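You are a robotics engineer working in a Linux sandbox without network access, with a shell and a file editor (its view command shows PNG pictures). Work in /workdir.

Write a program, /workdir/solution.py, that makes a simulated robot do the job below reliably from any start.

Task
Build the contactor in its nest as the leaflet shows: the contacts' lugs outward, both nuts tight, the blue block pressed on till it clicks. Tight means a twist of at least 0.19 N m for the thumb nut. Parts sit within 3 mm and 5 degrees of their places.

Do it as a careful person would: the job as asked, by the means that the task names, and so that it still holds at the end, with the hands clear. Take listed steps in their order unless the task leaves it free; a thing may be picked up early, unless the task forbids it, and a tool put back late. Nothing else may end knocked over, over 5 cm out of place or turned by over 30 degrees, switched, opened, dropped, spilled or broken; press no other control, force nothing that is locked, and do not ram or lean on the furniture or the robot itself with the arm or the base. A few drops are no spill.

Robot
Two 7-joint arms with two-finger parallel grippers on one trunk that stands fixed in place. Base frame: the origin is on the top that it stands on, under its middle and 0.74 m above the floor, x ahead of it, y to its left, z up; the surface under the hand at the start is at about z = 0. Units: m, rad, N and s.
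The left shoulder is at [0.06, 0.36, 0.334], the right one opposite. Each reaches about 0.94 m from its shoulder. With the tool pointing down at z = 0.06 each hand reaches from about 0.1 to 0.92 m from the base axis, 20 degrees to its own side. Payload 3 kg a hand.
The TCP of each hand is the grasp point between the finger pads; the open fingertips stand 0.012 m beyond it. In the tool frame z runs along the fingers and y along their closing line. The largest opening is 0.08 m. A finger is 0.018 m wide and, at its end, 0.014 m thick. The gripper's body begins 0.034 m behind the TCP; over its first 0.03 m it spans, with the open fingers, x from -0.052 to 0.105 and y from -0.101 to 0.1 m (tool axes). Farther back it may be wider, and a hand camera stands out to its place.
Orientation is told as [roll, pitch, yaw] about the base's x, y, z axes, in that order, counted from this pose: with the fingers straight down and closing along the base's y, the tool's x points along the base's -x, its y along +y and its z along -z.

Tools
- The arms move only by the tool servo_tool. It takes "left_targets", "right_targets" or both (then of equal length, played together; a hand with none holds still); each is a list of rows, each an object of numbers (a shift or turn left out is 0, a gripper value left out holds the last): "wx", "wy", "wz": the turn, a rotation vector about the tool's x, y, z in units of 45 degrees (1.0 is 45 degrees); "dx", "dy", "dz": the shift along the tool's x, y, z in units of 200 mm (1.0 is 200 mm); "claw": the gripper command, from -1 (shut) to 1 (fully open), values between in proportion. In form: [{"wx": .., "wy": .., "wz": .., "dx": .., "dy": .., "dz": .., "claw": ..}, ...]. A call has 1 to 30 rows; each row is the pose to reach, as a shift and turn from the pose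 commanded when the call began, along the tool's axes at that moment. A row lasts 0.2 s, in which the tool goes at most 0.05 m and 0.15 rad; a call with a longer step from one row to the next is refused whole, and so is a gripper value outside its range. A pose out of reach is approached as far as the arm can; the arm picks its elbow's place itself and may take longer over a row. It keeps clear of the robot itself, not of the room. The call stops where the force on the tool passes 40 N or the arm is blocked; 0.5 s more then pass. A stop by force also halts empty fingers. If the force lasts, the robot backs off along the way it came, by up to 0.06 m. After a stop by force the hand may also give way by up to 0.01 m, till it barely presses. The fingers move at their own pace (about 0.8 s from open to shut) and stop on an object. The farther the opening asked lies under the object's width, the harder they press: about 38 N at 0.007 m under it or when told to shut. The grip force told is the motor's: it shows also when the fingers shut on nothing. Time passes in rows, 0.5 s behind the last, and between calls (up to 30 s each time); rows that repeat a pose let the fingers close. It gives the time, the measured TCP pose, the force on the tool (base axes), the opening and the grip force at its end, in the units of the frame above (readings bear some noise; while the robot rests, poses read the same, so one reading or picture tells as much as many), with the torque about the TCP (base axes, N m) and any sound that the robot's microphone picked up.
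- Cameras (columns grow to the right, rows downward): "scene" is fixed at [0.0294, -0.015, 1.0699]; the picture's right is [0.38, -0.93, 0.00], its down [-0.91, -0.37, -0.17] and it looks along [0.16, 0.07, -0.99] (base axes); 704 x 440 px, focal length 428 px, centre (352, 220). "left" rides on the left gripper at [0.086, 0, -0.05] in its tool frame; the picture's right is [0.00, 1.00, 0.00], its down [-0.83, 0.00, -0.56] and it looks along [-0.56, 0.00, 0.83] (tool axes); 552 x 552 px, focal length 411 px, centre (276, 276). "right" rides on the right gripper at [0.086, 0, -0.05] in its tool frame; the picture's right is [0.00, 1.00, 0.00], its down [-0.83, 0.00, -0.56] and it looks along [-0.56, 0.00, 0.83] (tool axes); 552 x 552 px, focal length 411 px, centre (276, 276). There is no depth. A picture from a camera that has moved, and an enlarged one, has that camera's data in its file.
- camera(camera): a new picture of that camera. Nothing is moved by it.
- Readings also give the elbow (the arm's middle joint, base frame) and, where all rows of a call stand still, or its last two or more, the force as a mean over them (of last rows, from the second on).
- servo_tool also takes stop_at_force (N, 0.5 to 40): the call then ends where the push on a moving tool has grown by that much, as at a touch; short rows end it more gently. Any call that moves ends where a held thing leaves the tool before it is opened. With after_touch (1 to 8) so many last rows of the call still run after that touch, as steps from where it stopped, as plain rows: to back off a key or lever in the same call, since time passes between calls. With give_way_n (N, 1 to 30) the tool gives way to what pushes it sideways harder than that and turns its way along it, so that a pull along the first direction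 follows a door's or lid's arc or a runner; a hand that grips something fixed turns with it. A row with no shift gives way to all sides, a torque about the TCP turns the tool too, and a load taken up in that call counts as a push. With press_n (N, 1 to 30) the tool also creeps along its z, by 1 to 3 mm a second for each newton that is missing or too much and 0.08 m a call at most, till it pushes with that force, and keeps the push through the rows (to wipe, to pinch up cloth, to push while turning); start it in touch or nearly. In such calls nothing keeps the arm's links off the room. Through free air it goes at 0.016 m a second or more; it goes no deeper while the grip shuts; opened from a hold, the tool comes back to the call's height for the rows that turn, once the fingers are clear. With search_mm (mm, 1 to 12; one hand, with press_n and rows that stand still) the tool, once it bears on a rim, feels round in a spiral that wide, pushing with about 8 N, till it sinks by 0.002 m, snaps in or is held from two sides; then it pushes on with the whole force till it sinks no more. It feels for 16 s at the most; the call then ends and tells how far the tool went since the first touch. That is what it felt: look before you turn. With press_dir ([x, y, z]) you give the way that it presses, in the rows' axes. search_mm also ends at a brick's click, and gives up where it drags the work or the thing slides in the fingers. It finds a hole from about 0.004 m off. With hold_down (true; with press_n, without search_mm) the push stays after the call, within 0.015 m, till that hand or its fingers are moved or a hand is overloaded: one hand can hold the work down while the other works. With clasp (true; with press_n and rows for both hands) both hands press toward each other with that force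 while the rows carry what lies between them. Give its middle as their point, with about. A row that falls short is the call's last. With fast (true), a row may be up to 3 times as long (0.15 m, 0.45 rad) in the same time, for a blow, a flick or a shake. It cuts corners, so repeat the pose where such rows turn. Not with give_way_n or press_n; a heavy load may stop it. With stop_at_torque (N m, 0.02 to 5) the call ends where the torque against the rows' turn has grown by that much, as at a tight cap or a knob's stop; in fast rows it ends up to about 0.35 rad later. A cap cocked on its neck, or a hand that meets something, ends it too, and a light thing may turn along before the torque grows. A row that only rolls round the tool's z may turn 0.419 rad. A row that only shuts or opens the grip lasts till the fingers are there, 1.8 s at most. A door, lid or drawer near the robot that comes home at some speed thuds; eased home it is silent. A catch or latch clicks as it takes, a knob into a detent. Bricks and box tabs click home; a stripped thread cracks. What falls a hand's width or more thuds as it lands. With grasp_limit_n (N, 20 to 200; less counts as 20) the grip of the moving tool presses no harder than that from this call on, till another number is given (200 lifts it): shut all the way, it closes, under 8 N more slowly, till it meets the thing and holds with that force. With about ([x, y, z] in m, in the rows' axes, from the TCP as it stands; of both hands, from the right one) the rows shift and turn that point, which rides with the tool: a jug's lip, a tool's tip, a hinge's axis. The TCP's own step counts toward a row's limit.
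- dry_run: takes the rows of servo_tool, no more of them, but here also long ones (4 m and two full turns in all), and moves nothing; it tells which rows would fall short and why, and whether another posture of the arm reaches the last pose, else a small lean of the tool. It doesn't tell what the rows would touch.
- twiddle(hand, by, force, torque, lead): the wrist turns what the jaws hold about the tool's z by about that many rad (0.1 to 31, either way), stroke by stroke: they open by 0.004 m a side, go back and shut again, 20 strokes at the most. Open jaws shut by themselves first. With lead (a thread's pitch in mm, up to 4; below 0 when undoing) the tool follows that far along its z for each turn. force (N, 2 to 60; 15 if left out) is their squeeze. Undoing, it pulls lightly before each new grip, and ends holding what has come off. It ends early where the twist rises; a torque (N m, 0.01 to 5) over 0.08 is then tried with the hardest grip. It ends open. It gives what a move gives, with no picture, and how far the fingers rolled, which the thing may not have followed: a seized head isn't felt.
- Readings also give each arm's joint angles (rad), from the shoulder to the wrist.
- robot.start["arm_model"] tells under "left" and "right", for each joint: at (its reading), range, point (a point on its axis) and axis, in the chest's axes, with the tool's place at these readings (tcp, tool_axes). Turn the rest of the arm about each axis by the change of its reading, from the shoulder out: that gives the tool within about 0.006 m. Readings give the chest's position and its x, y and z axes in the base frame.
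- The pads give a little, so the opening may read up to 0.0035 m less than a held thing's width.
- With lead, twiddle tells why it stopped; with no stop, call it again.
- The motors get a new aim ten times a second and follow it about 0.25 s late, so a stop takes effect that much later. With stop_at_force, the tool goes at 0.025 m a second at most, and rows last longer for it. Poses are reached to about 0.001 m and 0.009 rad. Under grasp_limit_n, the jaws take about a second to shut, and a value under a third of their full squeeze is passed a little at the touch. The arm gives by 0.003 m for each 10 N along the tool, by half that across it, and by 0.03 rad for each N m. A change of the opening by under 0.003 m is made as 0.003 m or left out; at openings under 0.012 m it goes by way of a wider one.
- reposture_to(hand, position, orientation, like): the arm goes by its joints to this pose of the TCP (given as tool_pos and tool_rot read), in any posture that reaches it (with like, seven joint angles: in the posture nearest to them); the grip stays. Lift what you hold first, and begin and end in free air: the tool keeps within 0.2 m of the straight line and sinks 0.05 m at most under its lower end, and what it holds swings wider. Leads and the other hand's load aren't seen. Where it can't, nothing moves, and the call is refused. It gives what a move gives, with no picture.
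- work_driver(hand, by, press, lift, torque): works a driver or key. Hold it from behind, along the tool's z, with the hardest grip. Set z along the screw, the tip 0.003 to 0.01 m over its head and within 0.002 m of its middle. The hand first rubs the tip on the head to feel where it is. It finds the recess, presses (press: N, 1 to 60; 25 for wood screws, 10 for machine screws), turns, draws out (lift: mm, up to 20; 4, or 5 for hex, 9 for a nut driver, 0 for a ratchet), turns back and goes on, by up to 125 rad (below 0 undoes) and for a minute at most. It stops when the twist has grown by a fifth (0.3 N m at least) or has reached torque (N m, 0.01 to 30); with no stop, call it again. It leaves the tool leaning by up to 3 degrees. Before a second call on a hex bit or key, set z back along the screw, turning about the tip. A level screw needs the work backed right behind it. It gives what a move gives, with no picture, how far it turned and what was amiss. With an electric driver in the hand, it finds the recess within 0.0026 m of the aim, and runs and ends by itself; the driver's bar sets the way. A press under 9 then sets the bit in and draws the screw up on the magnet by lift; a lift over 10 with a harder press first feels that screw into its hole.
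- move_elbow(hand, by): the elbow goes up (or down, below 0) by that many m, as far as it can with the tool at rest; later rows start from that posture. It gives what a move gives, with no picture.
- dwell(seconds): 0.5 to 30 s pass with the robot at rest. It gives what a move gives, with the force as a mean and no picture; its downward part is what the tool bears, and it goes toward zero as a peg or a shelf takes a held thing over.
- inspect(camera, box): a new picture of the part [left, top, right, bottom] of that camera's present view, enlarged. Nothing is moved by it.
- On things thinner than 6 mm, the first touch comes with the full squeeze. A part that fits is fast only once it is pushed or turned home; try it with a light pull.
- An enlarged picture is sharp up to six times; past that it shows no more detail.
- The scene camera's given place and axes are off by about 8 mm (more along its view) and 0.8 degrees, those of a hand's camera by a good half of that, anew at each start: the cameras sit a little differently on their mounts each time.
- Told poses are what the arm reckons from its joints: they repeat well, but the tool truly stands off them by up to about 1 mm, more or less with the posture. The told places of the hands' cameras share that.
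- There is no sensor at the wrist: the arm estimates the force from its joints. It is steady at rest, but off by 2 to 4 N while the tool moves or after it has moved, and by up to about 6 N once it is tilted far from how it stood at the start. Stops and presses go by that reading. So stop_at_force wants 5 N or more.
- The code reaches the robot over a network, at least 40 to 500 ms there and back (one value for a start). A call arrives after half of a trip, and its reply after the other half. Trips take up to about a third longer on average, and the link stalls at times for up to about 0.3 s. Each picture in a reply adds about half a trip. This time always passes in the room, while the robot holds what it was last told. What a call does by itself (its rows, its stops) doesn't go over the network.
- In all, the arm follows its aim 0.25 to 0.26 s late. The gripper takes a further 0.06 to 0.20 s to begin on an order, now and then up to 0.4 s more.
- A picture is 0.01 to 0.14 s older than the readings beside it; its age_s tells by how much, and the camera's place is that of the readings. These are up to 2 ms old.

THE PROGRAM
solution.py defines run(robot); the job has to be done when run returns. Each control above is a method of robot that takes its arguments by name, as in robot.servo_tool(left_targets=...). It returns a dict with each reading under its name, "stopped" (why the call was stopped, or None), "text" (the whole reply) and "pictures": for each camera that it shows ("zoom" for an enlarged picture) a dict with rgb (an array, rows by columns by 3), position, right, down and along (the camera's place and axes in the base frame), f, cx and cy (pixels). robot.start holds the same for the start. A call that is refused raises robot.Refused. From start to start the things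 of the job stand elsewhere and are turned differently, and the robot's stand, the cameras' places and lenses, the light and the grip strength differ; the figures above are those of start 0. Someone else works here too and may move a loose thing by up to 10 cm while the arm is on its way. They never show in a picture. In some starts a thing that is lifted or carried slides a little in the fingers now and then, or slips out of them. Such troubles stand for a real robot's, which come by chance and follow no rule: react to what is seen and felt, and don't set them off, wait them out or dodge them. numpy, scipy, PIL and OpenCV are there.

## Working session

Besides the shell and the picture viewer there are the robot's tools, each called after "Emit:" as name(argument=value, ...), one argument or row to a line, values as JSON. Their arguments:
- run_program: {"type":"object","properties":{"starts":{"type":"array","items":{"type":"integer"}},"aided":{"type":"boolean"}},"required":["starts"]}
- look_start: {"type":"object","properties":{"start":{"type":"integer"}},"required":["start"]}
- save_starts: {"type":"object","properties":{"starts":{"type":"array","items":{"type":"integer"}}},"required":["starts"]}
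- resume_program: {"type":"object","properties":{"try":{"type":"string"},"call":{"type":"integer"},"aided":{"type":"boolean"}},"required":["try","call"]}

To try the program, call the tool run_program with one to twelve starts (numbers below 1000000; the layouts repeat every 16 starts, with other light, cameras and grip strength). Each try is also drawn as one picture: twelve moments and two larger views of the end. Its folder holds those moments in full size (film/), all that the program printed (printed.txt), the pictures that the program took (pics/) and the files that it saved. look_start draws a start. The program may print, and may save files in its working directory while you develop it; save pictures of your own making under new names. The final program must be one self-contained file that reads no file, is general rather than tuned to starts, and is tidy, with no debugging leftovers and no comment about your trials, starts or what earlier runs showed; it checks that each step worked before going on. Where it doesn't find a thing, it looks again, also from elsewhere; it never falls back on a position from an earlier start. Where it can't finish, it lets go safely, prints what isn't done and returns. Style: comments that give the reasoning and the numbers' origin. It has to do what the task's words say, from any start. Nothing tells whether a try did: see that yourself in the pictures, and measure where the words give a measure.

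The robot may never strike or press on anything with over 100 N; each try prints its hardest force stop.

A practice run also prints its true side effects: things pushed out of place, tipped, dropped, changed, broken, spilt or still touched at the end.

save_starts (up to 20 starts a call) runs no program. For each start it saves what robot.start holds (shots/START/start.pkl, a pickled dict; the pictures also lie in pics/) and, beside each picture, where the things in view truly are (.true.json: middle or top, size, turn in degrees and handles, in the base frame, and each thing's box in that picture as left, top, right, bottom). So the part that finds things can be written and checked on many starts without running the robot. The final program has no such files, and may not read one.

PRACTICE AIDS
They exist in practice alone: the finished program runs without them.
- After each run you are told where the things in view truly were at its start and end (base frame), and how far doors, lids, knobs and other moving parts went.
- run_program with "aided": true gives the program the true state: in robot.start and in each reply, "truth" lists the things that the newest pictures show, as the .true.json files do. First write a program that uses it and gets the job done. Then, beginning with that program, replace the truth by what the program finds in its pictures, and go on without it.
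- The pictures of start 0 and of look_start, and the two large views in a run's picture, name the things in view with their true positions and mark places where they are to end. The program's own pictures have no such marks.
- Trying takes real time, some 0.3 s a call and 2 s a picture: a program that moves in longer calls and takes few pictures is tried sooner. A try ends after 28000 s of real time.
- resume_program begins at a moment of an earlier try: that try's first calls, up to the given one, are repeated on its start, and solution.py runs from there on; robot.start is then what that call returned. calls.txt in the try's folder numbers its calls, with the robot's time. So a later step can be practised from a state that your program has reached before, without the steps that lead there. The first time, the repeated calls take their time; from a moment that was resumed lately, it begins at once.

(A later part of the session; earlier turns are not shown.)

```bash
cd /workdir; cat src/60_room.py src/70_plan.py
```

```text
# ------------------------------------------------------ room for the hands

@lru_cache(None)
def finger_skin(opening):
    return skin(finger_model(opening), 3)


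def tracks(start, goal, foot):
    """Lines over the mat from start to goal: straight, in arcs round the arm's foot, and bowed away from the post."""
    bow = np.sin(np.pi * SHARES)
    straight = start + SHARES * (goal - start)
    ends = np.array([(norm(end - foot), np.arctan2(*(end - foot)[::-1])) for end in (start, goal)])
    radius, angle = np.hsplit(ends[0] + SHARES * (ends[1] - ends[0]), 2)
    yield straight
    for size in (0.05, 0.1, 0.15, 0.22):
        yield foot + (radius + size * bow) * np.c_[np.cos(angle), np.sin(angle)]
        yield straight + size * bow * unit((0.35, 0) - (start + goal) / 2)


class Relief:
    """The height of all that stands on the mat, on a grid of 1 mm.

    What clears it at some pose also clears it all the way straight up from there.
    """
    ORIGIN, SIZE = np.array([-0.25, -0.9]), np.array([1150, 1800])
    # Side margins in mm for the fingers and for the rest of the hand: ample, fair, and the least.
    MARGINS = ((3, 12), (2, 7), (1, 4))

    def __init__(self, things):
        layers = []
        for thing in things:
            for hull in thing.shape.hulls:
                low, high = carry(thing.T, hull).reshape(2, -1, 3)
                steps = 30 if thing.kind == "leaflet" else 1
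                for i in range(steps):
                    layers.append(np.vstack([low + (high - low) * k / steps for k in (i, i + 1)]))
        heights = np.zeros(self.SIZE[::-1], np.float32)
        for layer in sorted(layers, key=lambda layer: layer[:, 2].max()):
            fill(heights, [(layer[:, :2] - self.ORIGIN) / MM], float(layer[:, 2].max()))
        self.grown = {0: heights}

    def under(self, points, margin=0):
        if margin not in self.grown:
            kernel = disc(margin) if margin < 10 else np.ones((2 * margin - 3,) * 2, np.uint8)
            self.grown[margin] = cv2.dilate(self.grown[0], kernel)
        cells = np.clip(np.round((points[..., :2] - self.ORIGIN) / MM).astype(int), 0, self.SIZE - 1)
        return self.grown[margin][cells[..., 1], cells[..., 0]]

    def gap(self, points, margin):
        return (points[..., 2] - self.under(points, margin)).min()

    def clears(self, T, load):
        """Whether a held part, given as points in the hand's frame, keeps off the things."""
        return self.gap(carry(T, load), 4) > 0

    def tightness(self, arm, T, opening):
        """0 where the hand has ample room, 2 where it has the least that will do, None where it has not."""
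        fingers, palm = carry(T, finger_skin(round(opening))), carry(T, PALM)
        if self.gap(arm.undersides(T[None]), 45) < 0 or arm.off_wall(T[None])[0] < 0:
            return None
        level = None
        for i, (near, far) in reversed(list(enumerate(self.MARGINS))):
            if self.gap(fingers, near) < 0.5 * MM or self.gap(palm, far) < 0.7 * far * MM:
                break
            level = i
        return level

    def route(self, arm, start, goal, load=None):
        """Waypoints from start to goal: up, across as low as is safe, and down.  None where there is no way.

        load is points of a held part, in the hand's frame.
        """
        hand = np.vstack([finger_skin(WIDE)[::5], finger_skin(0)[::5], PALM[::3]] + ([] if load is None else [load]))
        before, after = (Rotation.from_matrix(T[:3, :3]).as_euler("ZYX") for T in (start, goal))
        spin, lean = wrap(after[0] - before[0]), after[1:] - before[1:]
        strained = [(0.06, None)]       # where no way is easy, the least strained one is left to a dry run
        for track, sweep in itertools.product(tracks(start[:2, 3], goal[:2, 3], arm.shoulder[:2]),
                                              (spin, spin - np.copysign(2 * np.pi, spin))):
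            length = norm(np.diff(track, axis=0), axis=1).max() * len(track)
            count = int(max(length / 0.044, abs(sweep) / 0.125, norm(lean) / 0.06)) + 2
            shares = np.linspace(0, 1, count)[:, None]
            turns = Rotation.from_euler("ZYX", before + shares * np.r_[sweep, lean]).as_matrix()
            places = np.transpose([np.interp(shares[:, 0], SHARES[:, 0], values) for values in track.T])
            across = [pose((*place, 0), axes) for place, axes in zip(places, turns)]
            # The arm cuts corners by some 15 mm at full speed.
            safe = max(20 * MM - self.gap(np.array([carry(T, hand) for T in across]), 22),
                       10 * MM - self.gap(arm.undersides(np.array(across)), 45))
            heights = np.maximum(safe, start[2, 3] + shares[:, 0] * (goal[2, 3] - start[2, 3]))
            across = [raised(T, z) for T, z in zip(across, heights)]
            way = [across[0], *across, across[-1], goal]
            # Where an end of the way is strained, or near a pillar, the rest of it may be as much so.
            poses = np.array([start, *way])
            strains, rooms, walls = arm.strain(poses), off_pillars(poses, hand), arm.off_wall(poses)
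            excess = strains.max() - max(0.93, *(strains[[0, -1]] + 0.025))
            clear = rooms.min() >= min(0.005, *(rooms[[0, -1]] - 0.005)) and walls.min() >= min(0, walls[0]) - 0.005
            if safe < 0.5 and clear:
                if excess <= 0:
                    return way
                strained.append((excess, way))
        return min(strained, key=rating_of)[1]


def thinned(way):
    """Enough of a route's waypoints for a dry run."""
    return way[1:-2:max(1, (len(way) + 2) // 6)] + way[-2:]


# --------------------------------------------------------- seats and grips

# Each step of the leaflet: the part; what it is set on; how high over its seat it first meets a pin or
# wall, and how high it is clear of all near it (mm); and its seats in the frame (x, y, z in mm, and degrees).
Step = namedtuple("Step", "kind base entry clear seats")
STEPS = [
    Step("coil", "frame", 34, 48, [(0, 0, 12, 0)]),
    Step("spring", "frame", 6, 22, [(0, 0, 39.9, 0)]),
    Step("carrier", "frame", 5, 68, [(0, 0, 54.5, 0)]),
    Step("rail", "frame", 8, 34, [(0, y, 66, 0) for y in (-30, 30)]),
    Step("contact", "rail", 12, 28, [(x, y, 75.9, yaw) for y, yaw in ((-30, 0), (30, 180)) for x in (-30, 0, 30)]),
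    Step("bridge", "carrier", 11.5, 26, [(x, 0, 82.9, 0) for x in (-30, 0, 30)]),
    Step("chute", "frame", 44, 58, [(0, 0, 75.9, 0)]),
    Step("nut", "frame", 12, 26, [(x, 0, 107.8, 0) for x in (-58, 58)]),
    Step("block", "chute", 7, 24, [(0, 0, 107.8, 0)]),
]
STEP_OF = {step.kind: step for step in STEPS}
FASTENED = ("nut", "block")     # these take a twist or a push; the others sit by their weight
SNUG = ("chute", "nut")         # these have less play on the long studs than the hand's finest step

# Where a part is pinched: x and y on the part, the closing line's direction (degrees), the width
# there, and the heights of the fingertips and of the top of the pinched faces.  The first list
# leaves room for the fingers at the seat, the best first; the second is only good for fetching.
PINCHES = {
    "coil": ([(0, 0, 90, 42, 21, 28), (6, 0, 90, 42, 22, 28)], []),
    # Round parts are tried every 20 degrees; for a tight spot, also in between.
    "spring": ([(0, 0, 90, 31.6, 4, 14)], [(0, 0, 100, 31.6, 4, 14)]),
    "carrier": ([(0, 0, 90, 17.8, 16, 28)],
                [(0, 0, 0, 73.8, 16, 28), (30, 0, 90, 17.8, 16, 28), (30, 0, 0, 5, 31.5, 38)]),
    # Across its width a finger would land on the carrier, so a rail goes by its outer studs.
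    "rail": ([(0, 0, 0, 65, 15.5, 21)], [(x, 0, 90, 25.9, 3, 10) for x in (0, 30, 55)] + [(30, 0, 0, 5, 16, 21)]),
    # The lug is the only grip that leaves room for the neighbours; the tips stay over the stud.
    "contact": ([(0, -16.5, 90, 2.9, 12, 19)], [(0, -14, 0, 20.8, 2.5, 19)]),
    "bridge": ([(0, 0, 90, 45.8, 5, 11), (0, 0, 0, 15.8, 5.5, 11), (0, 13, 0, 15.8, 5.5, 11)], []),
    "chute": ([(0, 0, 90, 49.9, 22, 32)], [(55, 0, 90, 49.9, 15, 32), (0, 0, 0, 22, 34, 39)]),
    "nut": ([(0, 0, 90, 24.4, 6, 14)], [(0, 0, 100, 24.4, 6, 14)]),
    "block": ([(0, 0, 90, 32, 12, 26), (0, 0, 0, 39.8, 12, 26)], []),
}
# Leans of the hand about its closing line; below 0 the camera goes up.  Steep ones reach in by an arm's foot.
LEANS = (0, -15, 15, -30, 27, -40, -48, -55, -60)
# How far a part may be let slide down its stud or post where the fingers cannot follow, in mm.
DROPS = {"coil": (0, 2), "contact": (2, 3), "bridge": (2.5, 4.5, 6.5)}

# The most that a hand can lean either way with its fingertips near the mat.  A part that is turned
# through the 80 degrees between them is well past its tipping point, and falls the rest of the way.
TURN_OVER = {30: -50, -50: 30}

# T: the hand's pose in the part's frame.  width: 0 where the pads will turn the part as they shut.
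# leaves: the part's pose over a spot as it is let go there.  rest: how it then lies.
Grip = namedtuple("Grip", "T width opening cost leaves rest")
# target: the part's pose at the end.  drop: how far over its seat it is let go; None where it goes on the mat.
Plan = namedtuple("Plan", "arm part grip target drop", defaults=(None, None))


def symmetries(kind):
    return [flat(yaw=angle * DEG) for angle in range(0, 360, PERIODS[kind] or 20)]


@lru_cache(None)
def pinching(lean, tips):
    """A leaning hand with its pads' middle (8 mm past the TCP) over the origin, and its fingertips' height (mm).

    They are as low as asked, unless that would bring the palm within 4 mm of the mat.
    """
    axes = turn(y=lean * DEG)
    corner = 12 * axes[2, 2] + 9 * abs(axes[0, 2])
    height = max(tips + corner, 4 - (PALM @ axes[2]).min() / MM)
    return pose(np.array([8 * axes[0, 2], 0, height]) * MM, axes), height - corner


def jaws_for(width):
    """Under 12 mm the jaws would go by way of a wider opening anyway."""
    return min(WIDE, max(15, width + 10))


def pinched(hand, points, half=10, depth=-1):
    """The middle and the width of those points that lie between the pads, all in mm.

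    They count within half of the pads' middle line, and from depth behind the tips.
    """
    x, y, z = carry(inv(hand), points).T / MM
    y = y[(abs(x) < half) & (z > depth - 12) & (z < (6 if depth > 0 else 34))]
    return ((y.min() + y.max()) / 2, np.ptp(y)) if len(y) else (0, 0)


@lru_cache(None)
def upright_grips(kind, fetching):
    """All grips on an upright part; for fetching the hand may also lean, about its closing line."""
    seating, others = PINCHES[kind]
    found = {}
    for rank, (x, y, line, width, tips, top) in enumerate(seating + others if fetching else seating):
        for lean in LEANS if fetching else (0,):
            hand, lowest = pinching(lean, tips)
            if lowest > top - 5:        # the pads would have too little to hold on to
                continue
            for twin, side in itertools.product(symmetries(kind), BOTH):
                T = twin @ flat(x * MM, y * MM, 0, (line + 90 * side) * DEG) @ hand
                grip = Grip(T, width, jaws_for(width), 0.6 * rank + abs(lean) / 20, np.eye(4), 0)
                found[(np.round(T, 4) + 0.0).tobytes()] = grip
    return list(found.values())


@lru_cache(None)
def turning_grips(kind, number):
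    """The grips that can turn a fallen part back."""
    rest, found = rests(kind)[number], []
    twins = symmetries(kind) if abs(rest.T[2, 2]) > 0.95 else [np.eye(4)]
    for side, (lean, after) in itertools.product(BOTH, TURN_OVER.items()):
        heading = flat(*rest.point[:2] * MM, 0, np.arctan2(*rest.axis[1::-1]) + side * 90 * DEG)
        T = inv(rest.T) @ heading @ pinching(lean, max(2.5, rest.point[2] - 8))[0]
        covered = pinched(T, SHAPES[kind].points, 8, 1)[1] > rest.width - 3     # by more than the pads' very edge
        if covered and (after - lean) * (heading[:3, 1] @ rest.axis) < 0:
            hand = heading @ pinching(after, 2.5)[0]
            leaves = grounded(kind, (hand @ inv(T))[:3, :3])
            leaves = raised(leaves, max(0.0, (hand - leaves @ T)[2, 3]))
            found += [Grip(twin @ T, rest.width, jaws_for(rest.width), 0, leaves @ inv(twin), rest.back)
                      for twin in twins]
    return found


def closing_lines(kind, axes):
    """Level directions in which jaws can shut on a part that is turned like this.

    Gives each one's heading, and the turn that squares the part up between the pads.
    """
    ring = [turn(z=angle * DEG)[0] for angle in range(0, 360, 90 if PERIODS[kind] else 10)]
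    # The jaws may shut somewhat askew; less so on a long part, whose far end then swings round.
    skews, found = span(1, (20 if norm(SHAPES[kind].high - SHAPES[kind].low) < 0.07 else 11) * DEG), []
    for line, skew in itertools.product(np.array([*ring, (0, 0, 1), (0, 0, -1)]) @ axes.T, skews):
        heading = np.arctan2(line[1], line[0]) + skew
        # Of three square axes, one is always within 36 degrees of level.
        if abs(line[2]) < 0.6:
            found.append((heading, np.cross(line, turn(z=heading)[:, 0])))
    return {round(heading / DEG / 10) % 36: (heading, squaring)
            for heading, squaring in sorted(found, key=lambda pair: -norm(pair[1]))}.values()


@lru_cache(None)
def rough_grips(kind, number, attitude):
    """Grips that fetch a part as it is turned (a rotation vector), worked out from its shape."""
    shape, lying, found = SHAPES[kind], grounded(kind, turn(*attitude)), {}
    points, middle = carry(lying, np.vstack([shape.points, *shape.hulls])), carry(lying, shape.middle)
    for heading, squaring in closing_lines(kind, lying[:3, :3]):
        square, skewed = ((points - middle) @ turn(*share * squaring).T + middle for share in (1, -0.5))
        base = flat(yaw=heading - 90 * DEG)
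        length = np.ptp(points @ base[:3, 0])
        heights = [2.5, *np.arange(5, points[:, 2].max() / MM - 4, 5)]
        for lean, tips, x in itertools.product(LEANS, heights, span(5, length / 10)):
            hand = base @ flat(x) @ pinching(lean, tips)[0]
            width, (centre, room) = pinched(hand, square)[1], pinched(hand, points)
            # The part would be squeezed out if its widest place were not well on the pads,
            # or if it could also get narrower by turning the wrong way.
            if (2.5 < width < pinched(hand, square, 5, 4)[1] + 0.4 and room < WIDE - 6
                    and pinched(hand, skewed)[1] - room > 0.25 * (room - width) - 0.1):
                T = inv(lying) @ hand @ flat(y=centre * MM)
                cost = 6 + abs(lean) / 20 + abs(x) / 0.015 + norm(squaring) / (10 * DEG) + tips / 20 + (tips < 5)
                found[T.tobytes()] = Grip(T, width * (norm(squaring) < 5 * DEG), jaws_for(room), cost, lying, number)
    return list(found.values())


def grips(part, fetching=True):
    """The usual grips on a part.  Only an upright one can go straight to its seat."""
    if part.askew() or part.rest() and not fetching:
        return []
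    return turning_grips(part.kind, part.rest()) if part.rest() else upright_grips(part.kind, fetching)


def all_grips(part):
    attitude = untwist(flat(yaw=-yaw_of(part.stance())) @ part.T)[3:]
    return grips(part) + rough_grips(part.kind, part.rest(), tuple(np.round(attitude, 2)))


def strain_cost(strain):
    """Near the limit it rises steeply, as a dry run is then likely to fail."""
    return 1.5 * strain ** 4 + 80 * max(0.0, strain - 0.93)


def picks(relief, arm, T, choice):
    """The grips that an arm has reach and room for on a part at T, each with its cost."""
    if not choice:
        return
    hands = np.array([T @ grip.T for grip in choice])
    strains = np.maximum(arm.strain(hands), arm.strain(raised(hands, 0.045)))
    for grip, hand, strain in zip(choice, hands, strains):
        tightness = relief.tightness(arm, hand, grip.opening) if strain <= UTMOST else None
        if tightness is not None:
            yield grip.cost + tightness + strain_cost(strain), grip


def seatings(relief, arm, kind, grip, seat):
    """The ways to set a part that is held by this grip on a seat, each with its cost, pose and drop."""
    for twin in symmetries(kind):
        hand = seat @ twin @ grip.T
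        strain = arm.strain([hand, raised(hand, 0.08)]).max()
        if strain > 1:
            continue
        for drop in DROPS.get(kind, (0,)):
            tightness = relief.tightness(arm, raised(hand, drop * MM), release(grip))
            if tightness is not None:
                yield tightness + 0.5 * drop + strain_cost(strain), seat @ twin, drop * MM
                break


def release(grip):
    """The opening that frees a part: 3 mm a side, so as to keep off its neighbours."""
    return min(grip.opening, max(13, (grip.width or WIDE) + 6))


def direct_plans(relief, arm, part, seats):
    """Plans that take a part straight to one of these seats, each with its cost."""
    for cost, grip in picks(relief, arm, part.T, grips(part, False)):
        for seat in seats:
            for more, target, drop in seatings(relief, arm, part.kind, grip, seat):
                spin = abs(wrap(yaw_of(target) - yaw_of(part.T)))
                yield cost + more + 0.2 * spin, Plan(arm, part, grip, target, drop)


def cheapest(rated, count=None):
    return [plan for _, plan in sorted(rated, key=rating_of)[:count]]


def free_spots(relief, kind, near, shunned):
    """Poses on bare mat between the arms' feet, where the mat is sure to be: roomy and near ones first.

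    shunned lists places to keep away from, each with its distance.
    """
    x, y = np.meshgrid(np.arange(0.12, 0.5, 0.02), np.arange(-0.32, 0.33, 0.02))
    spots = np.c_[x.ravel(), y.ravel()]
    for place, distance in shunned:
        spots = spots[norm(spots - place[:2], axis=1) > distance]
    cells = np.round((spots - relief.ORIGIN) / MM).astype(int)
    room = cv2.distanceTransform(np.uint8(relief.grown[0] == 0), cv2.DIST_L2, 3)[cells[:, 1], cells[:, 0]] * MM
    shape = SHAPES[kind]
    order = np.argsort(0.1 * norm(spots - near[:2], axis=1) - np.minimum(room, 0.05 + shape.high[0]))
    poses = (flat(*spots[i], 0, angle * DEG) for i in order[:120:4] for angle in range(0, 360, 30))
    return [T for T in poses if relief.under(carry(T, shape.points[::4]), 12).max() == 0]
```

```bash
cd /workdir; cat src/80_bench.py
```

```text
# --------------------------------------------------- knowing what is where

DOWN = -34.28 * DEG         # the lean at which a hand's camera looks straight down
# Where the camera goes to survey the mat: x, y and height.  The first four cover it;
# the rest see past the arms' feet, the post and the frame, and out to the arms' reach.
STATIONS = [(0.28, 0.45, 0.55), (0.28, 0.15, 0.55), (0.28, -0.15, 0.55), (0.28, -0.45, 0.55),
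            (0.16, -0.1, 0.42), (0.45, -0.15, 0.5), (0.45, -0.6, 0.5), (0.16, -0.65, 0.5),
            (0.16, 0.1, 0.42), (0.45, 0.15, 0.5), (0.45, 0.6, 0.5), (0.16, 0.65, 0.5)]
CLOSER = [(x, y, 0.33) for y in span(4, 0.15) for x in (0.2, 0.42)]      # for what those have not shown


def viewpoint(point, yaw, distance, lean=0.0):
    """The hand's pose from which its camera looks at a point."""
    axes = turn(z=yaw) @ turn(y=lean)
    return pose(point - axes @ (CAMERA[:3, 3] + distance * CAMERA[:3, 2]), axes)


def round_about(point, yaw, distance):
    """Viewpoints of a point, beginning with those that are nearest to this heading and distance."""
    return (viewpoint(point, yaw + roll, distance + more, lean)
            for roll in (0, 0.7, -0.7, 1.5, -1.5) for more in (0, 0.07) for lean in (-15 * DEG, DOWN))


class Bench:
    """What stands where, and the ways of the arms among it."""

    def __init__(self, robot):
        self.robot = robot
        self.arms = [Arm(robot, hand) for hand in ("left", "right")]
        self.frame = self.nest = self.leaflet = None
        self.plinth = Thing("plinth", np.eye(4))
        self.loose, self.placed = [], []
        self.fallen = set()     # the kinds of which a part may lie another way up

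    @property
    def assembly(self):
        return [self.frame, self.nest, *self.placed] if self.frame else []

    @property
    def fixed(self):
        return [*self.assembly, self.plinth] + ([self.leaflet] if self.leaflet else [])

    def relief(self):
        return Relief(self.fixed + self.loose)

    def besides(self, part):
        return self.fixed + [other for other in self.loose if other is not part]

    def crowded(self, part):
        """Whether another thing stands within 4 mm of a part."""
        return Relief(self.besides(part)).under(carry(part.T, part.shape.points), 4).max() > 0

    def at_frame(self, point):
        return norm(point[:2] - self.frame.T[:2, 3]) < 0.1

    def wanted(self):
        """How many of each kind have still to be built in."""
        return Counter({step.kind: len(step.seats) for step in STEPS}) - Counter(part.kind for part in self.placed)

    def missing(self):
        return self.wanted() - Counter(part.kind for part in self.loose)

    def go(self, arm, goal, opening=None, load=None, relief=None):
        """Takes the hand to goal by a clear way, if there is one that the arm can follow; says whether it got there."""
        way = (relief or self.relief()).route(arm, arm.aim, goal, load)
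        if way is None or not arm.can(thinned(way), opening):
            return False
        try:
            arm.move(way, opening)
        except OutOfReach:
            return False
        arm.aim = arm.told()        # the robot rounds each aim, and that would add up
        return True

    def travel(self, arm, goal, **options):
        """Goes there once the other arm is out of the way."""
        self.clear_for(arm)
        return self.go(arm, goal, **options)

    def look_from(self, arm, poses):
        """A view from the first of these poses that the hand has reach and ample room for, or None."""
        relief = self.relief()
        for T in poses:
            roomy = arm.strain([T])[0] < 1 and relief.tightness(arm, T, WIDE) == 0
            if roomy and self.travel(arm, T, opening=WIDE, relief=relief):
                return arm.look()
        return None

    def ways_up(self, arm, load):
        """Ways up that keep off the things: the straight one, then with the hand first righted, turned or shifted."""
        relief, place, starts = self.relief(), pose(arm.aim[:3, 3]), []
        yield [raised(arm.aim, ALOFT - arm.aim[2, 3])]
        for move, axes in itertools.product(lattice((0, 60, -60), (0, 60, -60), 10, 0, 0, (0, 35, -35)),
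                                            (turn(z=yaw_of(arm.aim)), arm.aim[:3, :3])):
            start = place @ move @ pose(axes=axes)
            if all(relief.tightness(arm, T, arm.opening) is not None and (load is None or relief.clears(T, load))
                   for T in between(arm.aim, start, 4 * MM, 0.03)):
                starts.append(start)
                yield [start, raised(start, ALOFT - start[2, 3])]
        yield from ([start, raised(start, 0.04)] for start in starts)       # part of the way is better than none

    def park(self, arm, load=None):
        """Takes an arm home.  If the robot itself bars the usual way, the hand is worked upward, try by try."""
        if not arm.parked:
            attempt(self.go, arm, arm.home, None, load)
            for _ in range(6):
                way = arm.aim[2, 3] < ALOFT - 0.01 and first(filter(arm.can, self.ways_up(arm, load)))
                if not way:
                    break
                attempt(arm.move, way)
            arm.unwind()

    def clear_for(self, arm):
        for other in self.arms:
            if other is not arm:
                self.park(other)

    def survey(self, stations):
        for x, y, height in stations:
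            arm, T = self.arms[int(y < 0)], viewpoint((x, y, 0), np.pi, height, DOWN)
            if self.travel(arm, flat(min(0.0, arm.off_wall(T[None])[0])) @ T, opening=WIDE):
                yield arm.look_closely()

    def take_stock(self):
        """Finds the bench's edge, the frame and the leaflet, gauges the cameras on the frame, and finds the parts."""
        for arm in self.arms:
            arm.unwind()
        edge = max(far_edge(arm.look()) for arm in self.arms)
        for arm in self.arms:
            arm.bound = edge
        views, stands = [], []
        for view in self.survey(STATIONS):
            views.append(view)
            stands += find(view, ["stand"], [])
            if len(views) >= 4:
                self.leaflet = find_leaflet(views) or self.leaflet
                if self.leaflet and any(rating > 0.45 for rating, _ in stands):
                    break
        else:
            raise Trouble("the frame or the leaflet is not to be seen")
        T = max(stands, key=rating_of)[1].T
        self.frame, self.nest = Thing("frame", T), Thing("nest", T)
        for arm in reversed(self.arms):
            self.gauge(arm)
        for view in views:
            view.T = view.told @ view.arm.mount
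        self.leaflet = find_leaflet(views) or self.leaflet
        fit(views, {self.leaflet: spread(4, 4, 0, 0, 0, 1.5)}, reaches=(8, 6, 4, 3))
        self.merge(found for view in views for found in find(view, self.wanted(), self.fixed))
        self.search(self.wanted(), STATIONS[4:])

    def gauge(self, arm):
        """Measures how the camera truly sits on the hand, from views of the frame from all round."""
        middle = carry(self.frame.T, (0, 0, 0.04))
        outward = np.r_[unit(middle[:2] - arm.shoulder[:2]), 0]
        inward = np.arctan2(-outward[1], -outward[0])

        def look(roll, distance):
            yaw = inward + arm.side * roll * DEG
            return self.look_from(arm, (viewpoint(middle + shift * outward, yaw, distance + more)
                                        for shift in (0, 0.05, 0.1) for more in (0, 0.06)))

        for rolls in ((80, 10, -70, -150), (-120, -40, 40, 100)):
            views = list(filter(None, map(look, rolls, (0.33, 0.26, 0.33, 0.26))))
            stand = Thing("stand", self.frame.T)
            mount, sureness = calibrated(views, stand)
            if sureness > 0.45:
                break
        else:
            raise Trouble(f"the {arm.hand} camera could not be gauged on the frame")
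        arm.mount = arm.mount @ mount
        self.frame.T = self.nest.T = stand.T
        fit(views, {self.frame: spread(0.7, 0.7, 0, 0, 0, 0.7), self.nest: spread(0.7, 0.7, 0, 0, 0, 0.7)})

    def merge(self, finds):
        """Adds the best rated finds to the loose parts; a second find in the same place is the same part."""
        for rating, part in sorted(finds, key=rating_of, reverse=True):
            near = any(other.shape.near(carry(inv(other.T), part.middle()), 6 * MM) for other in self.loose)
            if not near and (rating > 0.6 or rating > 0.45 and part.kind in self.missing()):
                self.loose.append(part)

    def note(self, view, held=()):
        """Brings the loose parts up to date with a picture: forgets those that are gone, adds those that have come.

        Gives those that it shows to be still there.
        """
        around, sure, doubted = [*self.fixed, *held], [], []
        signs = evidence(view, around)
        for part in list(self.loose):
            scale = MM * view.scale(part.T[:3, 3])      # under a pixel to the millimetre, a part is not judged
            if part.propped() or scale < 1 or not view.inside(view.project(part.corners())).all():
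                continue
            trial = Thing(part.kind, part.T)
            sureness = settle(view, trial, [*self.besides(part), *held], 5)
            filled, _, colour = likeness(view, trial, signs)
            if filled > 0.75 and colour > 0.5 and sureness > 0.4:
                sure.append(part)
                if scale > 1.2:     # a coarser picture would not better its pose
                    part.T = trial.T
            elif np.mean(signs[silhouette(view, [part]) > 0] == 0) < 0.15:      # not merely hidden
                self.loose.remove(part)
                if likeness(view, part, signs)[0] > 0.2:
                    doubted.append(part)
        self.merge(find(view, self.wanted(), around + self.loose, self.fallen))
        # Where something still stands and nothing better was found, the old part is kept.
        self.merge((0.5, part) for part in doubted)
        return sure

    def reconsider(self, view, part):
        """Judges anew, from close by, which way up a part lies."""
        for rating, thing in find(view, [part.kind], self.besides(part), self.fallen):
            change = inv(part.T) @ thing.T
            turned = min(norm(untwist(change @ twin)[3:]) for twin in symmetries(part.kind)) > 15 * DEG
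            if rating > 0.6 and turned and part.shape.near(carry(change, part.shape.middle), 6 * MM):
                part.T = thing.T

    def search(self, kinds, stations):
        """Looks over the mat till no part of these kinds is missing; says whether that came about."""
        looks = self.survey(stations)
        while set(kinds) & set(self.missing()):
            view = next(looks, None)
            if view is None:
                return False
            self.note(view)
        return True

    def nooks(self, near):
        """Where a falling part may have been caught, nearest first: at the loose parts, round the frame and on it."""
        points = [np.r_[point[:2], 0.015] for point in (near, *(part.middle() for part in self.loose))]
        points += list(carry(self.frame.T, [(0, 0, 0.05), (0, 0, 0.097), *((0.08 * s, 0, 0.015) for s in BOTH),
                                            *((0, 0.06 * s, 0.015) for s in BOTH)]))
        chosen = []
        for point in sorted(points, key=lambda point: norm(point - near)):
            if all(norm(point - other) > 0.045 for other in chosen):
                chosen.append(point)
        return chosen

    def close_views(self, point):
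        """Views of a point from three sides; none if neither hand gets at least two."""
        for arm in sorted(self.arms, key=lambda arm: -arm.side * point[1]):
            inward = np.arctan2(*(arm.shoulder - point)[1::-1])
            views = list(filter(None, (self.look_from(arm, round_about(point, inward + arm.side * roll * DEG, 0.2))
                                       for roll in (35, -45, -125))))
            if len(views) > 1:
                return views
        return []

    def hunt(self, kind, points):
        """Looks closely round these points for a part that may lie on or against others; says whether it found one."""
        for point in points:
            views = self.close_views(point)
            if self.at_frame(point):
                for view in views:
                    self.register(view)
            known = [thing for thing in self.fixed + self.loose if norm(thing.middle() - point) < 0.25]
            sureness, part = find_propped(views, kind, point, known)
            if sureness > 0.45:
                if not part.propped():
                    part.T = flat(*part.stance()[:2, 3], 0, yaw_of(part.stance())) @ rests(kind)[part.rest()].T
                self.loose.append(part)
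                return True
        return False

    def find_again(self, kind, near):
        """Looks for a part that has got lost: where it was last, then all over the mat and in every nook."""
        self.fallen.add(kind)
        before, nooks, overhead = list(self.loose), self.nooks(near), (max(near[0], 0.16), near[1], 0.35)
        for arm in self.arms:
            if not arm.parked:
                self.note(arm.look())
        for stations, points in (([overhead], nooks[:2]), (STATIONS, nooks[2:]), (CLOSER, [])):
            if self.search([kind], stations) or self.hunt(kind, points):
                break
        for part in [part for part in self.loose if part.kind == kind and part not in before and not part.propped()]:
            if self.crowded(part):      # from above, a part that leans on its neighbour may seem to lie flat
                self.loose.remove(part)
                if not self.hunt(kind, [part.middle()]):
                    self.loose.append(part)

    def register(self, view, held=()):
        """Corrects a view by the assembly, so that it tells places on the frame truly; gives the assembly's support."""
        told, riders, landmarks = view.T, [*view.fingers, *held], self.assembly
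        inside, everything = [inv(told) @ thing.T for thing in riders], [*landmarks, *held]
        # The arm stands off its told pose by a few millimetres, differently in each posture.
        play = spread(1.5, 1.5, 1.5, 0.12, 0.12, 0.12)

        def place(T):
            view.T = T
            for thing, relative in zip(riders, inside):
                thing.T = T @ relative

        def aligned(T):
            place(T)
            fit([view], dict.fromkeys(landmarks), held, (2.5, 1.8, 1.2, 0.9), play)
            marks = np.concatenate([borne_out(view, thing, everything) for thing in landmarks])
            return marks.sum() / max(len(marks), 100), view.T

        sureness, T = aligned(view.arm.slack @ told)
        if sureness < 0.65:     # it may have latched on to the wrong edges: a wider search, on the plainest landmark
            place(told)
            plainest = max(landmarks, key=lambda thing: len(view.visible(thing, everything)))
            poses = plainest.T @ lattice(span(5, 1.3), span(5, 1.3), span(1, 2), 0, 0, 0)
            others = [thing for thing in everything if thing is not plainest]
            sighting = best_fit(view, plainest, poses, play, others, 0.7)[1]
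            sureness, T = max((sureness, T), aligned(plainest.T @ inv(sighting) @ told), key=rating_of)
        if sureness > 0.45:
            place(T)
            settled = {part: spread(0.3, 0.3, 0.2, 0.2, 0.2, 0.3) for part in self.placed}
            fit([view], {self.frame: None, self.nest: spread(0.3, 0.3, 0, 0, 0, 0.2), **settled}, held,
                (1.2, 0.9, 0.7, 0.5), play)
            view.arm.slack = view.T @ inv(told)
        place(view.arm.slack @ told)
        return sureness
```

```bash
cd /workdir; sed -n 1,300p src/90_job.py
```

```text
# ---------------------------------------------------------------- planning

def hover(plan):
    """Where the hand waits over a part: the fingertips some 50 mm up, over any loose part."""
    hand = plan.part.T @ plan.grip.T
    return raised(hand, max(0.065, plan.part.top() + 0.025) - hand[2, 3])


def offer(plan):
    """Where the hand first holds a part over its target."""
    return raised(plan.target @ plan.grip.T, (25 if plan.drop is None else STEP_OF[plan.part.kind].clear) * MM)


def set_downs(relief, plan, spots):
    """The plan, completed with each of these spots that it has room for; each with its cost and the spot's number."""
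    yaw = yaw_of(plan.part.T @ plan.grip.T)
    for number, spot in enumerate(spots):
        target = spot @ plan.grip.leaves
        for cost, _ in picks(relief, plan.arm, target, [plan.grip]):
            spin = abs(wrap(yaw_of(target @ plan.grip.T) - yaw))
            yield cost + 0.3 * spin, number, plan._replace(target=target, drop=None)


def cargo(kind, inside):
    """Points of a held part, in the hand's frame."""
    return carry(inside, SHAPES[kind].points[::6])


class Planner(Bench):
    """Chooses which arm takes which part, how, and where to."""

    def __init__(self, robot):
        super().__init__(robot)
        self.failures = Counter()       # grips that went wrong, so that others are tried next
        self.shunned = []               # spots that turned out not to be bare, or hard to take a part from

    def open_seats(self, step):
        seats = [self.frame.T @ flat(x * MM, y * MM, z * MM, yaw * DEG) for x, y, z, yaw in step.seats]
        taken = [part.seat[:3, 3] for part in self.placed if part.kind == step.kind]
        return [seat for seat in seats if all(norm(seat[:3, 3] - place) > 0.01 for place in taken)]

    def relief_for(self, step, others=()):
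        """The bench as it will be when a step begins."""
        earlier = STEPS[:STEPS.index(step)]
        built = [Thing(before.kind, seat) for before in earlier for seat in self.open_seats(before)]
        return Relief([*self.fixed, *built, *others])

    def handicap(self, arm, grip):
        """Changing arms costs a little; a grip that has failed, more."""
        return 0.7 * arm.parked + 1.5 * self.failures[arm, grip.T.tobytes()]

    def reaches(self, arm, part, grip, relief):
        """Tries a grip on a part in a dry run."""
        self.clear_for(arm)
        there = relief.route(arm, arm.aim, hover(Plan(arm, part, grip)))
        return there and arm.can([*thinned(there), part.T @ grip.T], grip.opening)

    def workable(self, plan, relief):
        """Tries the whole of a plan in a dry run."""
        arm, grip = plan.arm, plan.grip
        self.clear_for(arm)
        there = relief.route(arm, arm.aim, hover(plan))
        over = there and relief.route(arm, hover(plan), offer(plan), cargo(plan.part.kind, inv(grip.T)))
        if not over:
            return False
        poses = [*thinned(there), plan.part.T @ grip.T, hover(plan), *thinned(over), plan.target @ grip.T]
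        return arm.can(poses, grip.opening)

    def choose(self, rated, relief, count=30):
        """The cheapest plan that its arm can carry out."""
        plans = cheapest(((cost + self.handicap(plan.arm, plan.grip), plan) for cost, plan in rated), count)
        for arm in dict.fromkeys(plan.arm for plan in plans):
            for plan in plans:
                if plan.arm is arm and self.workable(plan, relief):
                    return plan
        return None

    def seating_plan(self, parts):
        """A plan that takes one of these parts straight to a seat."""
        relief, seats = self.relief(), self.open_seats(STEP_OF[parts[0].kind])
        rated = (pair for arm in self.arms for part in parts for pair in direct_plans(relief, arm, part, seats))
        return self.choose(rated, relief)

    def fetch_plan(self, part, choice, shunned=()):
        """A plan that sets a part down where it can be taken straight to its seat, or that turns a fallen one back."""
        step, relief = STEP_OF[part.kind], self.relief()
        rated = [(cost + self.handicap(arm, grip), (arm, grip)) for arm in self.arms
                 for cost, grip in picks(relief, arm, part.T, choice(part))]
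        if not rated:
            return None
        others = [other for other in self.loose if other is not part]
        without, later, seats = Relief(self.fixed + others), self.relief_for(step, others), self.open_seats(step)
        spots = free_spots(without, part.kind, part.T[:3, 3], [*self.shunned, *shunned])

        @lru_cache(None)
        def worth(number, rest):
            """What the next move would cost from a spot: to the seat or, if it is still not upright, another turn."""
            ahead = Thing(part.kind, spots[number] @ rests(part.kind)[rest].T)
            moves = (picks(without, arm, ahead.T, grips(ahead)) if rest else direct_plans(later, arm, ahead, seats)
                     for arm in self.arms)
            return min((cost for cost, _ in itertools.chain(*moves)), default=np.inf)

        for arm, grip in cheapest(rated, 100):
            if self.reaches(arm, part, grip, relief):
                plans = ((cost + worth(number, grip.rest), plan)
                         for cost, number, plan in set_downs(without, Plan(arm, part, grip), spots))
                plan = self.choose(itertools.islice((pair for pair in plans if pair[0] < np.inf), 30), relief, 8)
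                if plan:
                    return plan
        return None

    def unblocking_plan(self, part, choice):
        """A plan that fetches away a neighbour which stands in the way of a good grip on a part."""
        alone = Relief([*self.fixed, part])
        neighbours = {other: Relief([other]) for other in self.loose
                      if other is not part and norm(other.T[:2, 3] - part.T[:2, 3]) < 0.3}
        rated = []
        for arm in self.arms:
            for cost, grip in picks(alone, arm, part.T, choice(part)):
                blockers = [other for other, relief in neighbours.items()
                            if relief.tightness(arm, part.T @ grip.T, grip.opening) is None]
                if blockers:
                    rated.append((cost + len(blockers), (arm, grip, blockers)))
        # A leaning hand takes up to 0.25 m of room.
        fetch = lru_cache(None)(lambda other: self.fetch_plan(other, choice, [(part.T[:3, 3], 0.27)]))
        return first(fetch(other) for arm, grip, blockers in cheapest(rated, 100)
                     if self.reaches(arm, part, grip, alone) for other in blockers)

    def freeing_plan(self, parts):
        """A plan that moves one of these parts, or what is in its way; the usual grips are tried first."""
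        return first(planner(part, choice) for choice in (grips, all_grips)
                     for planner in (self.fetch_plan, self.unblocking_plan) for part in parts)

    def hemmed_in(self, part):
        """Whether the growing contactor would take the room that a hand needs for this part."""
        step = STEP_OF[part.kind]
        # Till the rails are on, it hardly outgrows the frame; and a hand takes no more room than 0.22 m.
        if STEPS.index(step) <= 3 or norm(part.T[:2, 3] - self.frame.T[:2, 3]) > 0.22:
            return False
        later = self.relief_for(step, [part])
        return not any(any(picks(later, arm, part.T, grips(part, False))) for arm in self.arms)


# ----------------------------------------------------------------- the job

# The aims, in the hand's x and y, of one try after another to seat a part.  The camera looks slantwise along x,
# and is least sure that way: a held part stands some 0.3 mm nearer to it than it seems.  Bores have 0.6 mm of play.
SHIFTS = (np.array([(0, 0), (0, 0), (-0.9, 0), (0.9, 0), (0, -0.8), (0, 0.8)]) - (0.3, 0)) * MM


class Job(Planner):
    """Carries the plans out, checks each one, and recovers from setbacks."""

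    def __init__(self, robot):
        super().__init__(robot)
        self.plan = None        # the plan being carried out
        self.inside = None      # its part's pose in the hand's frame, while it is held
        self.imprint = None     # how its edges showed when it was taken
        self.misses = 0         # plans begun since a part was last lifted

    # -- taking and setting down

    def sight(self, view, part):
        """Brings a part's pose up to date; says whether the view showed enough to tell that, or that it is gone."""
        if part.propped():
            if self.at_frame(part.middle()):
                self.register(view, [Thing(part.kind, part.T)])
            poses = lattice(span(2, 1.5), span(2, 1.5), 0, 0, 0, 0) @ part.T
            sureness, T = best_fit(view, part, poses, spread(1, 1, 0.5, 1, 1, 1), self.besides(part), 0.75)
            part.T = T if sureness > 0.45 else part.T
            return sureness > 0.45
        sure = part in self.note(view)
        if part in self.loose and part.kind in self.fallen:
            self.reconsider(view, part)
        return sure or part not in self.loose

    def stand_over(self, plan):
        if not self.travel(plan.arm, hover(plan), opening=plan.grip.opening):
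            raise Trouble(f"no clear way to the {plan.part.kind}")
        return plan.arm.look()

    def approach(self, plan):
        """Brings the open fingers round a part, after a look.  Gives False where it no longer lies as planned."""
        arm, part, grip = plan.arm, plan.part, plan.grip
        planned = part.T

        def as_planned():
            return (part in self.loose and norm(untwist(inv(planned) @ part.T) / spread(8, 8, 8, 8, 8, 8)) < 1
                    and self.relief().tightness(arm, part.T @ grip.T, grip.opening) is not None)

        view = self.stand_over(plan)
        if not self.sight(view, part):      # a leaning hand has a long part half out of its view
            wider = self.look_from(arm, round_about(part.middle(), yaw_of(arm.aim), 0.24))
            if wider:
                self.sight(wider, part)
                view = self.stand_over(plan) if as_planned() else wider
        for last in (False, False, True):
            if not as_planned():
                return False
            hand = part.T @ grip.T
            goal = arm.eased(arm.corrected(arm.seen(view), hand), (1, 2, 3))    # the jaws have 5 mm to spare
            sideways = norm(goal[:2, 3] - arm.aim[:2, 3])
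            arm.move([raised(goal, max(0.0, part.top() + 0.018 - hand[2, 3]))])
            if sideways < 3 * MM or last:
                break
            view = arm.look()
            self.sight(view, part)
        if arm.feel(goal, 4 * MM):
            if arm.aim[2, 3] - goal[2, 3] > 2 * MM:
                raise Trouble(f"the fingers met something over the {part.kind}")
            arm.rise(2 * MM)        # tips that bear on something would drag as they shut
        return True

    def measure_grip(self, plan):
        """The pads have squared the part up, and it still lies where it lay: the best time to measure it."""
        view, kind = plan.arm.look(), plan.part.kind
        if plan.part.propped() and self.at_frame(plan.part.middle()):
            self.register(view, [Thing(kind, plan.part.T)])
        hand, planned = plan.arm.seen(view), plan.part.T @ plan.grip.T
        ground = flat(*hand[:2, 3], 0, yaw_of(hand))
        part = Thing(kind, ground @ inv(flat(*planned[:2, 3], 0, yaw_of(planned))) @ plan.part.T)
        poses = ground @ lattice(span(6, 1), span(2, 1), 0, 0, 0, 0) @ inv(ground) @ part.T
        sureness, part.T = best_fit(view, part, poses, part.freedom(1.5, 0.25, 2), self.assembly, 0.6)
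        if sureness > 0.4:
            return inv(hand) @ part.T, imprint_of(view, part, self.assembly)
        if plan.drop is None:       # to be set down on the mat, it need not be known so well
            return inv(plan.grip.T), None
        raise Trouble(f"the {kind} is not to be seen in the fingers")

    def grasp(self, plan):
        """Shuts the fingers, measures how the part lies in them, and lifts it."""
        arm, grip = plan.arm, plan.grip
        if arm.grip(0) or arm.opening < 1 or grip.width and abs(arm.opening - grip.width + 1) > 4:
            raise Trouble(f"the fingers closed to {arm.opening:.1f} mm on the {plan.part.kind}")
        self.inside, self.imprint = self.measure_grip(plan) if grip.width else (inv(grip.T), None)
        self.loose.remove(plan.part)
        self.misses = 0
        arm.rise(0.04, 0.015)

    def gripping(self):
        return self.inside is not None and self.plan.arm.opening > max(1.0, self.plan.grip.width - 5)

    def load(self):
        return cargo(self.plan.part.kind, self.inside) if self.gripping() else None

    def held(self, view):
        """Measures how the part lies in the fingers now; gives it as a thing in that view."""
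        hand, others = view.arm.seen(view), self.assembly
        part = Thing(self.plan.part.kind, hand @ self.inside, self.imprint)
        if not self.gripping():
            raise Trouble(f"the {part.kind} has slipped out of the fingers")
        if self.imprint is not None and len(view.visible(part, others)) > 0.4 * len(view.visible(part, ())):
            if follow(view, part, others) < 0.35:
                self.imprint = None
                raise Trouble(f"the {part.kind} has turned in the fingers")
            self.inside = inv(hand) @ part.T
        return part

    def bring(self, plan):
        if not self.travel(plan.arm, offer(plan), load=self.load()):
            raise Trouble(f"no clear way with the {plan.part.kind}")

    def let_go(self, plan):
        plan.arm.grip(release(plan.grip))
        self.inside = None
        plan.arm.rise(max(0.02, offer(plan)[2, 3] + 0.015 - plan.arm.aim[2, 3]), 0.015)

    def set_down(self, plan):
        """Sets the held part down on the mat, by touch."""
        arm, grip, relief = plan.arm, plan.grip, self.relief()
        self.bring(plan)
        view = arm.look()
        part = self.held(view)
        self.note(view, [part])
        landed = Thing(part.kind, plan.target @ inv(grip.leaves) @ rests(part.kind)[grip.rest].T)
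        unknown = evidence(view, [*self.fixed, *self.loose, part])[silhouette(view, [landed]) > 0] > 0
        # A part whose pose in the fingers is not known may itself show as something unknown.
        if self.crowded(landed) or self.imprint is not None and unknown.sum() > 0.1 * unknown.size:
            self.shunned.append((landed.T[:3, 3], 0.07))
            raise Trouble(f"the spot for the {part.kind} is not bare")
        hand = plan.target @ inv(self.inside)
        if relief.tightness(arm, hand, release(grip)) is None:      # no room to make up for a slide in the fingers
            hand = plan.target @ grip.T
        goal = arm.corrected(arm.seen(view), hand)
        if not arm.feel(raised(goal, 6 * MM), 4 * MM):
            arm.feel(raised(goal, -1.5 * MM))
        self.let_go(plan)
        self.loose.append(landed)
        self.note(arm.look())

    # -- building in

    def base_of(self, plan):
        """The part that bears the plan's seat; None where the frame does."""
        bases = [part for part in self.placed if part.kind == STEP_OF[plan.part.kind].base]
        return min(bases, key=lambda part: norm(part.T[:3, 3] - plan.target[:3, 3]), default=None)

    def seat_of(self, plan):
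        base = self.base_of(plan)
        return flat(*base.T[:3, 3], yaw_of(base.T)) @ inv(base.seat) @ plan.target if base else plan.target
```

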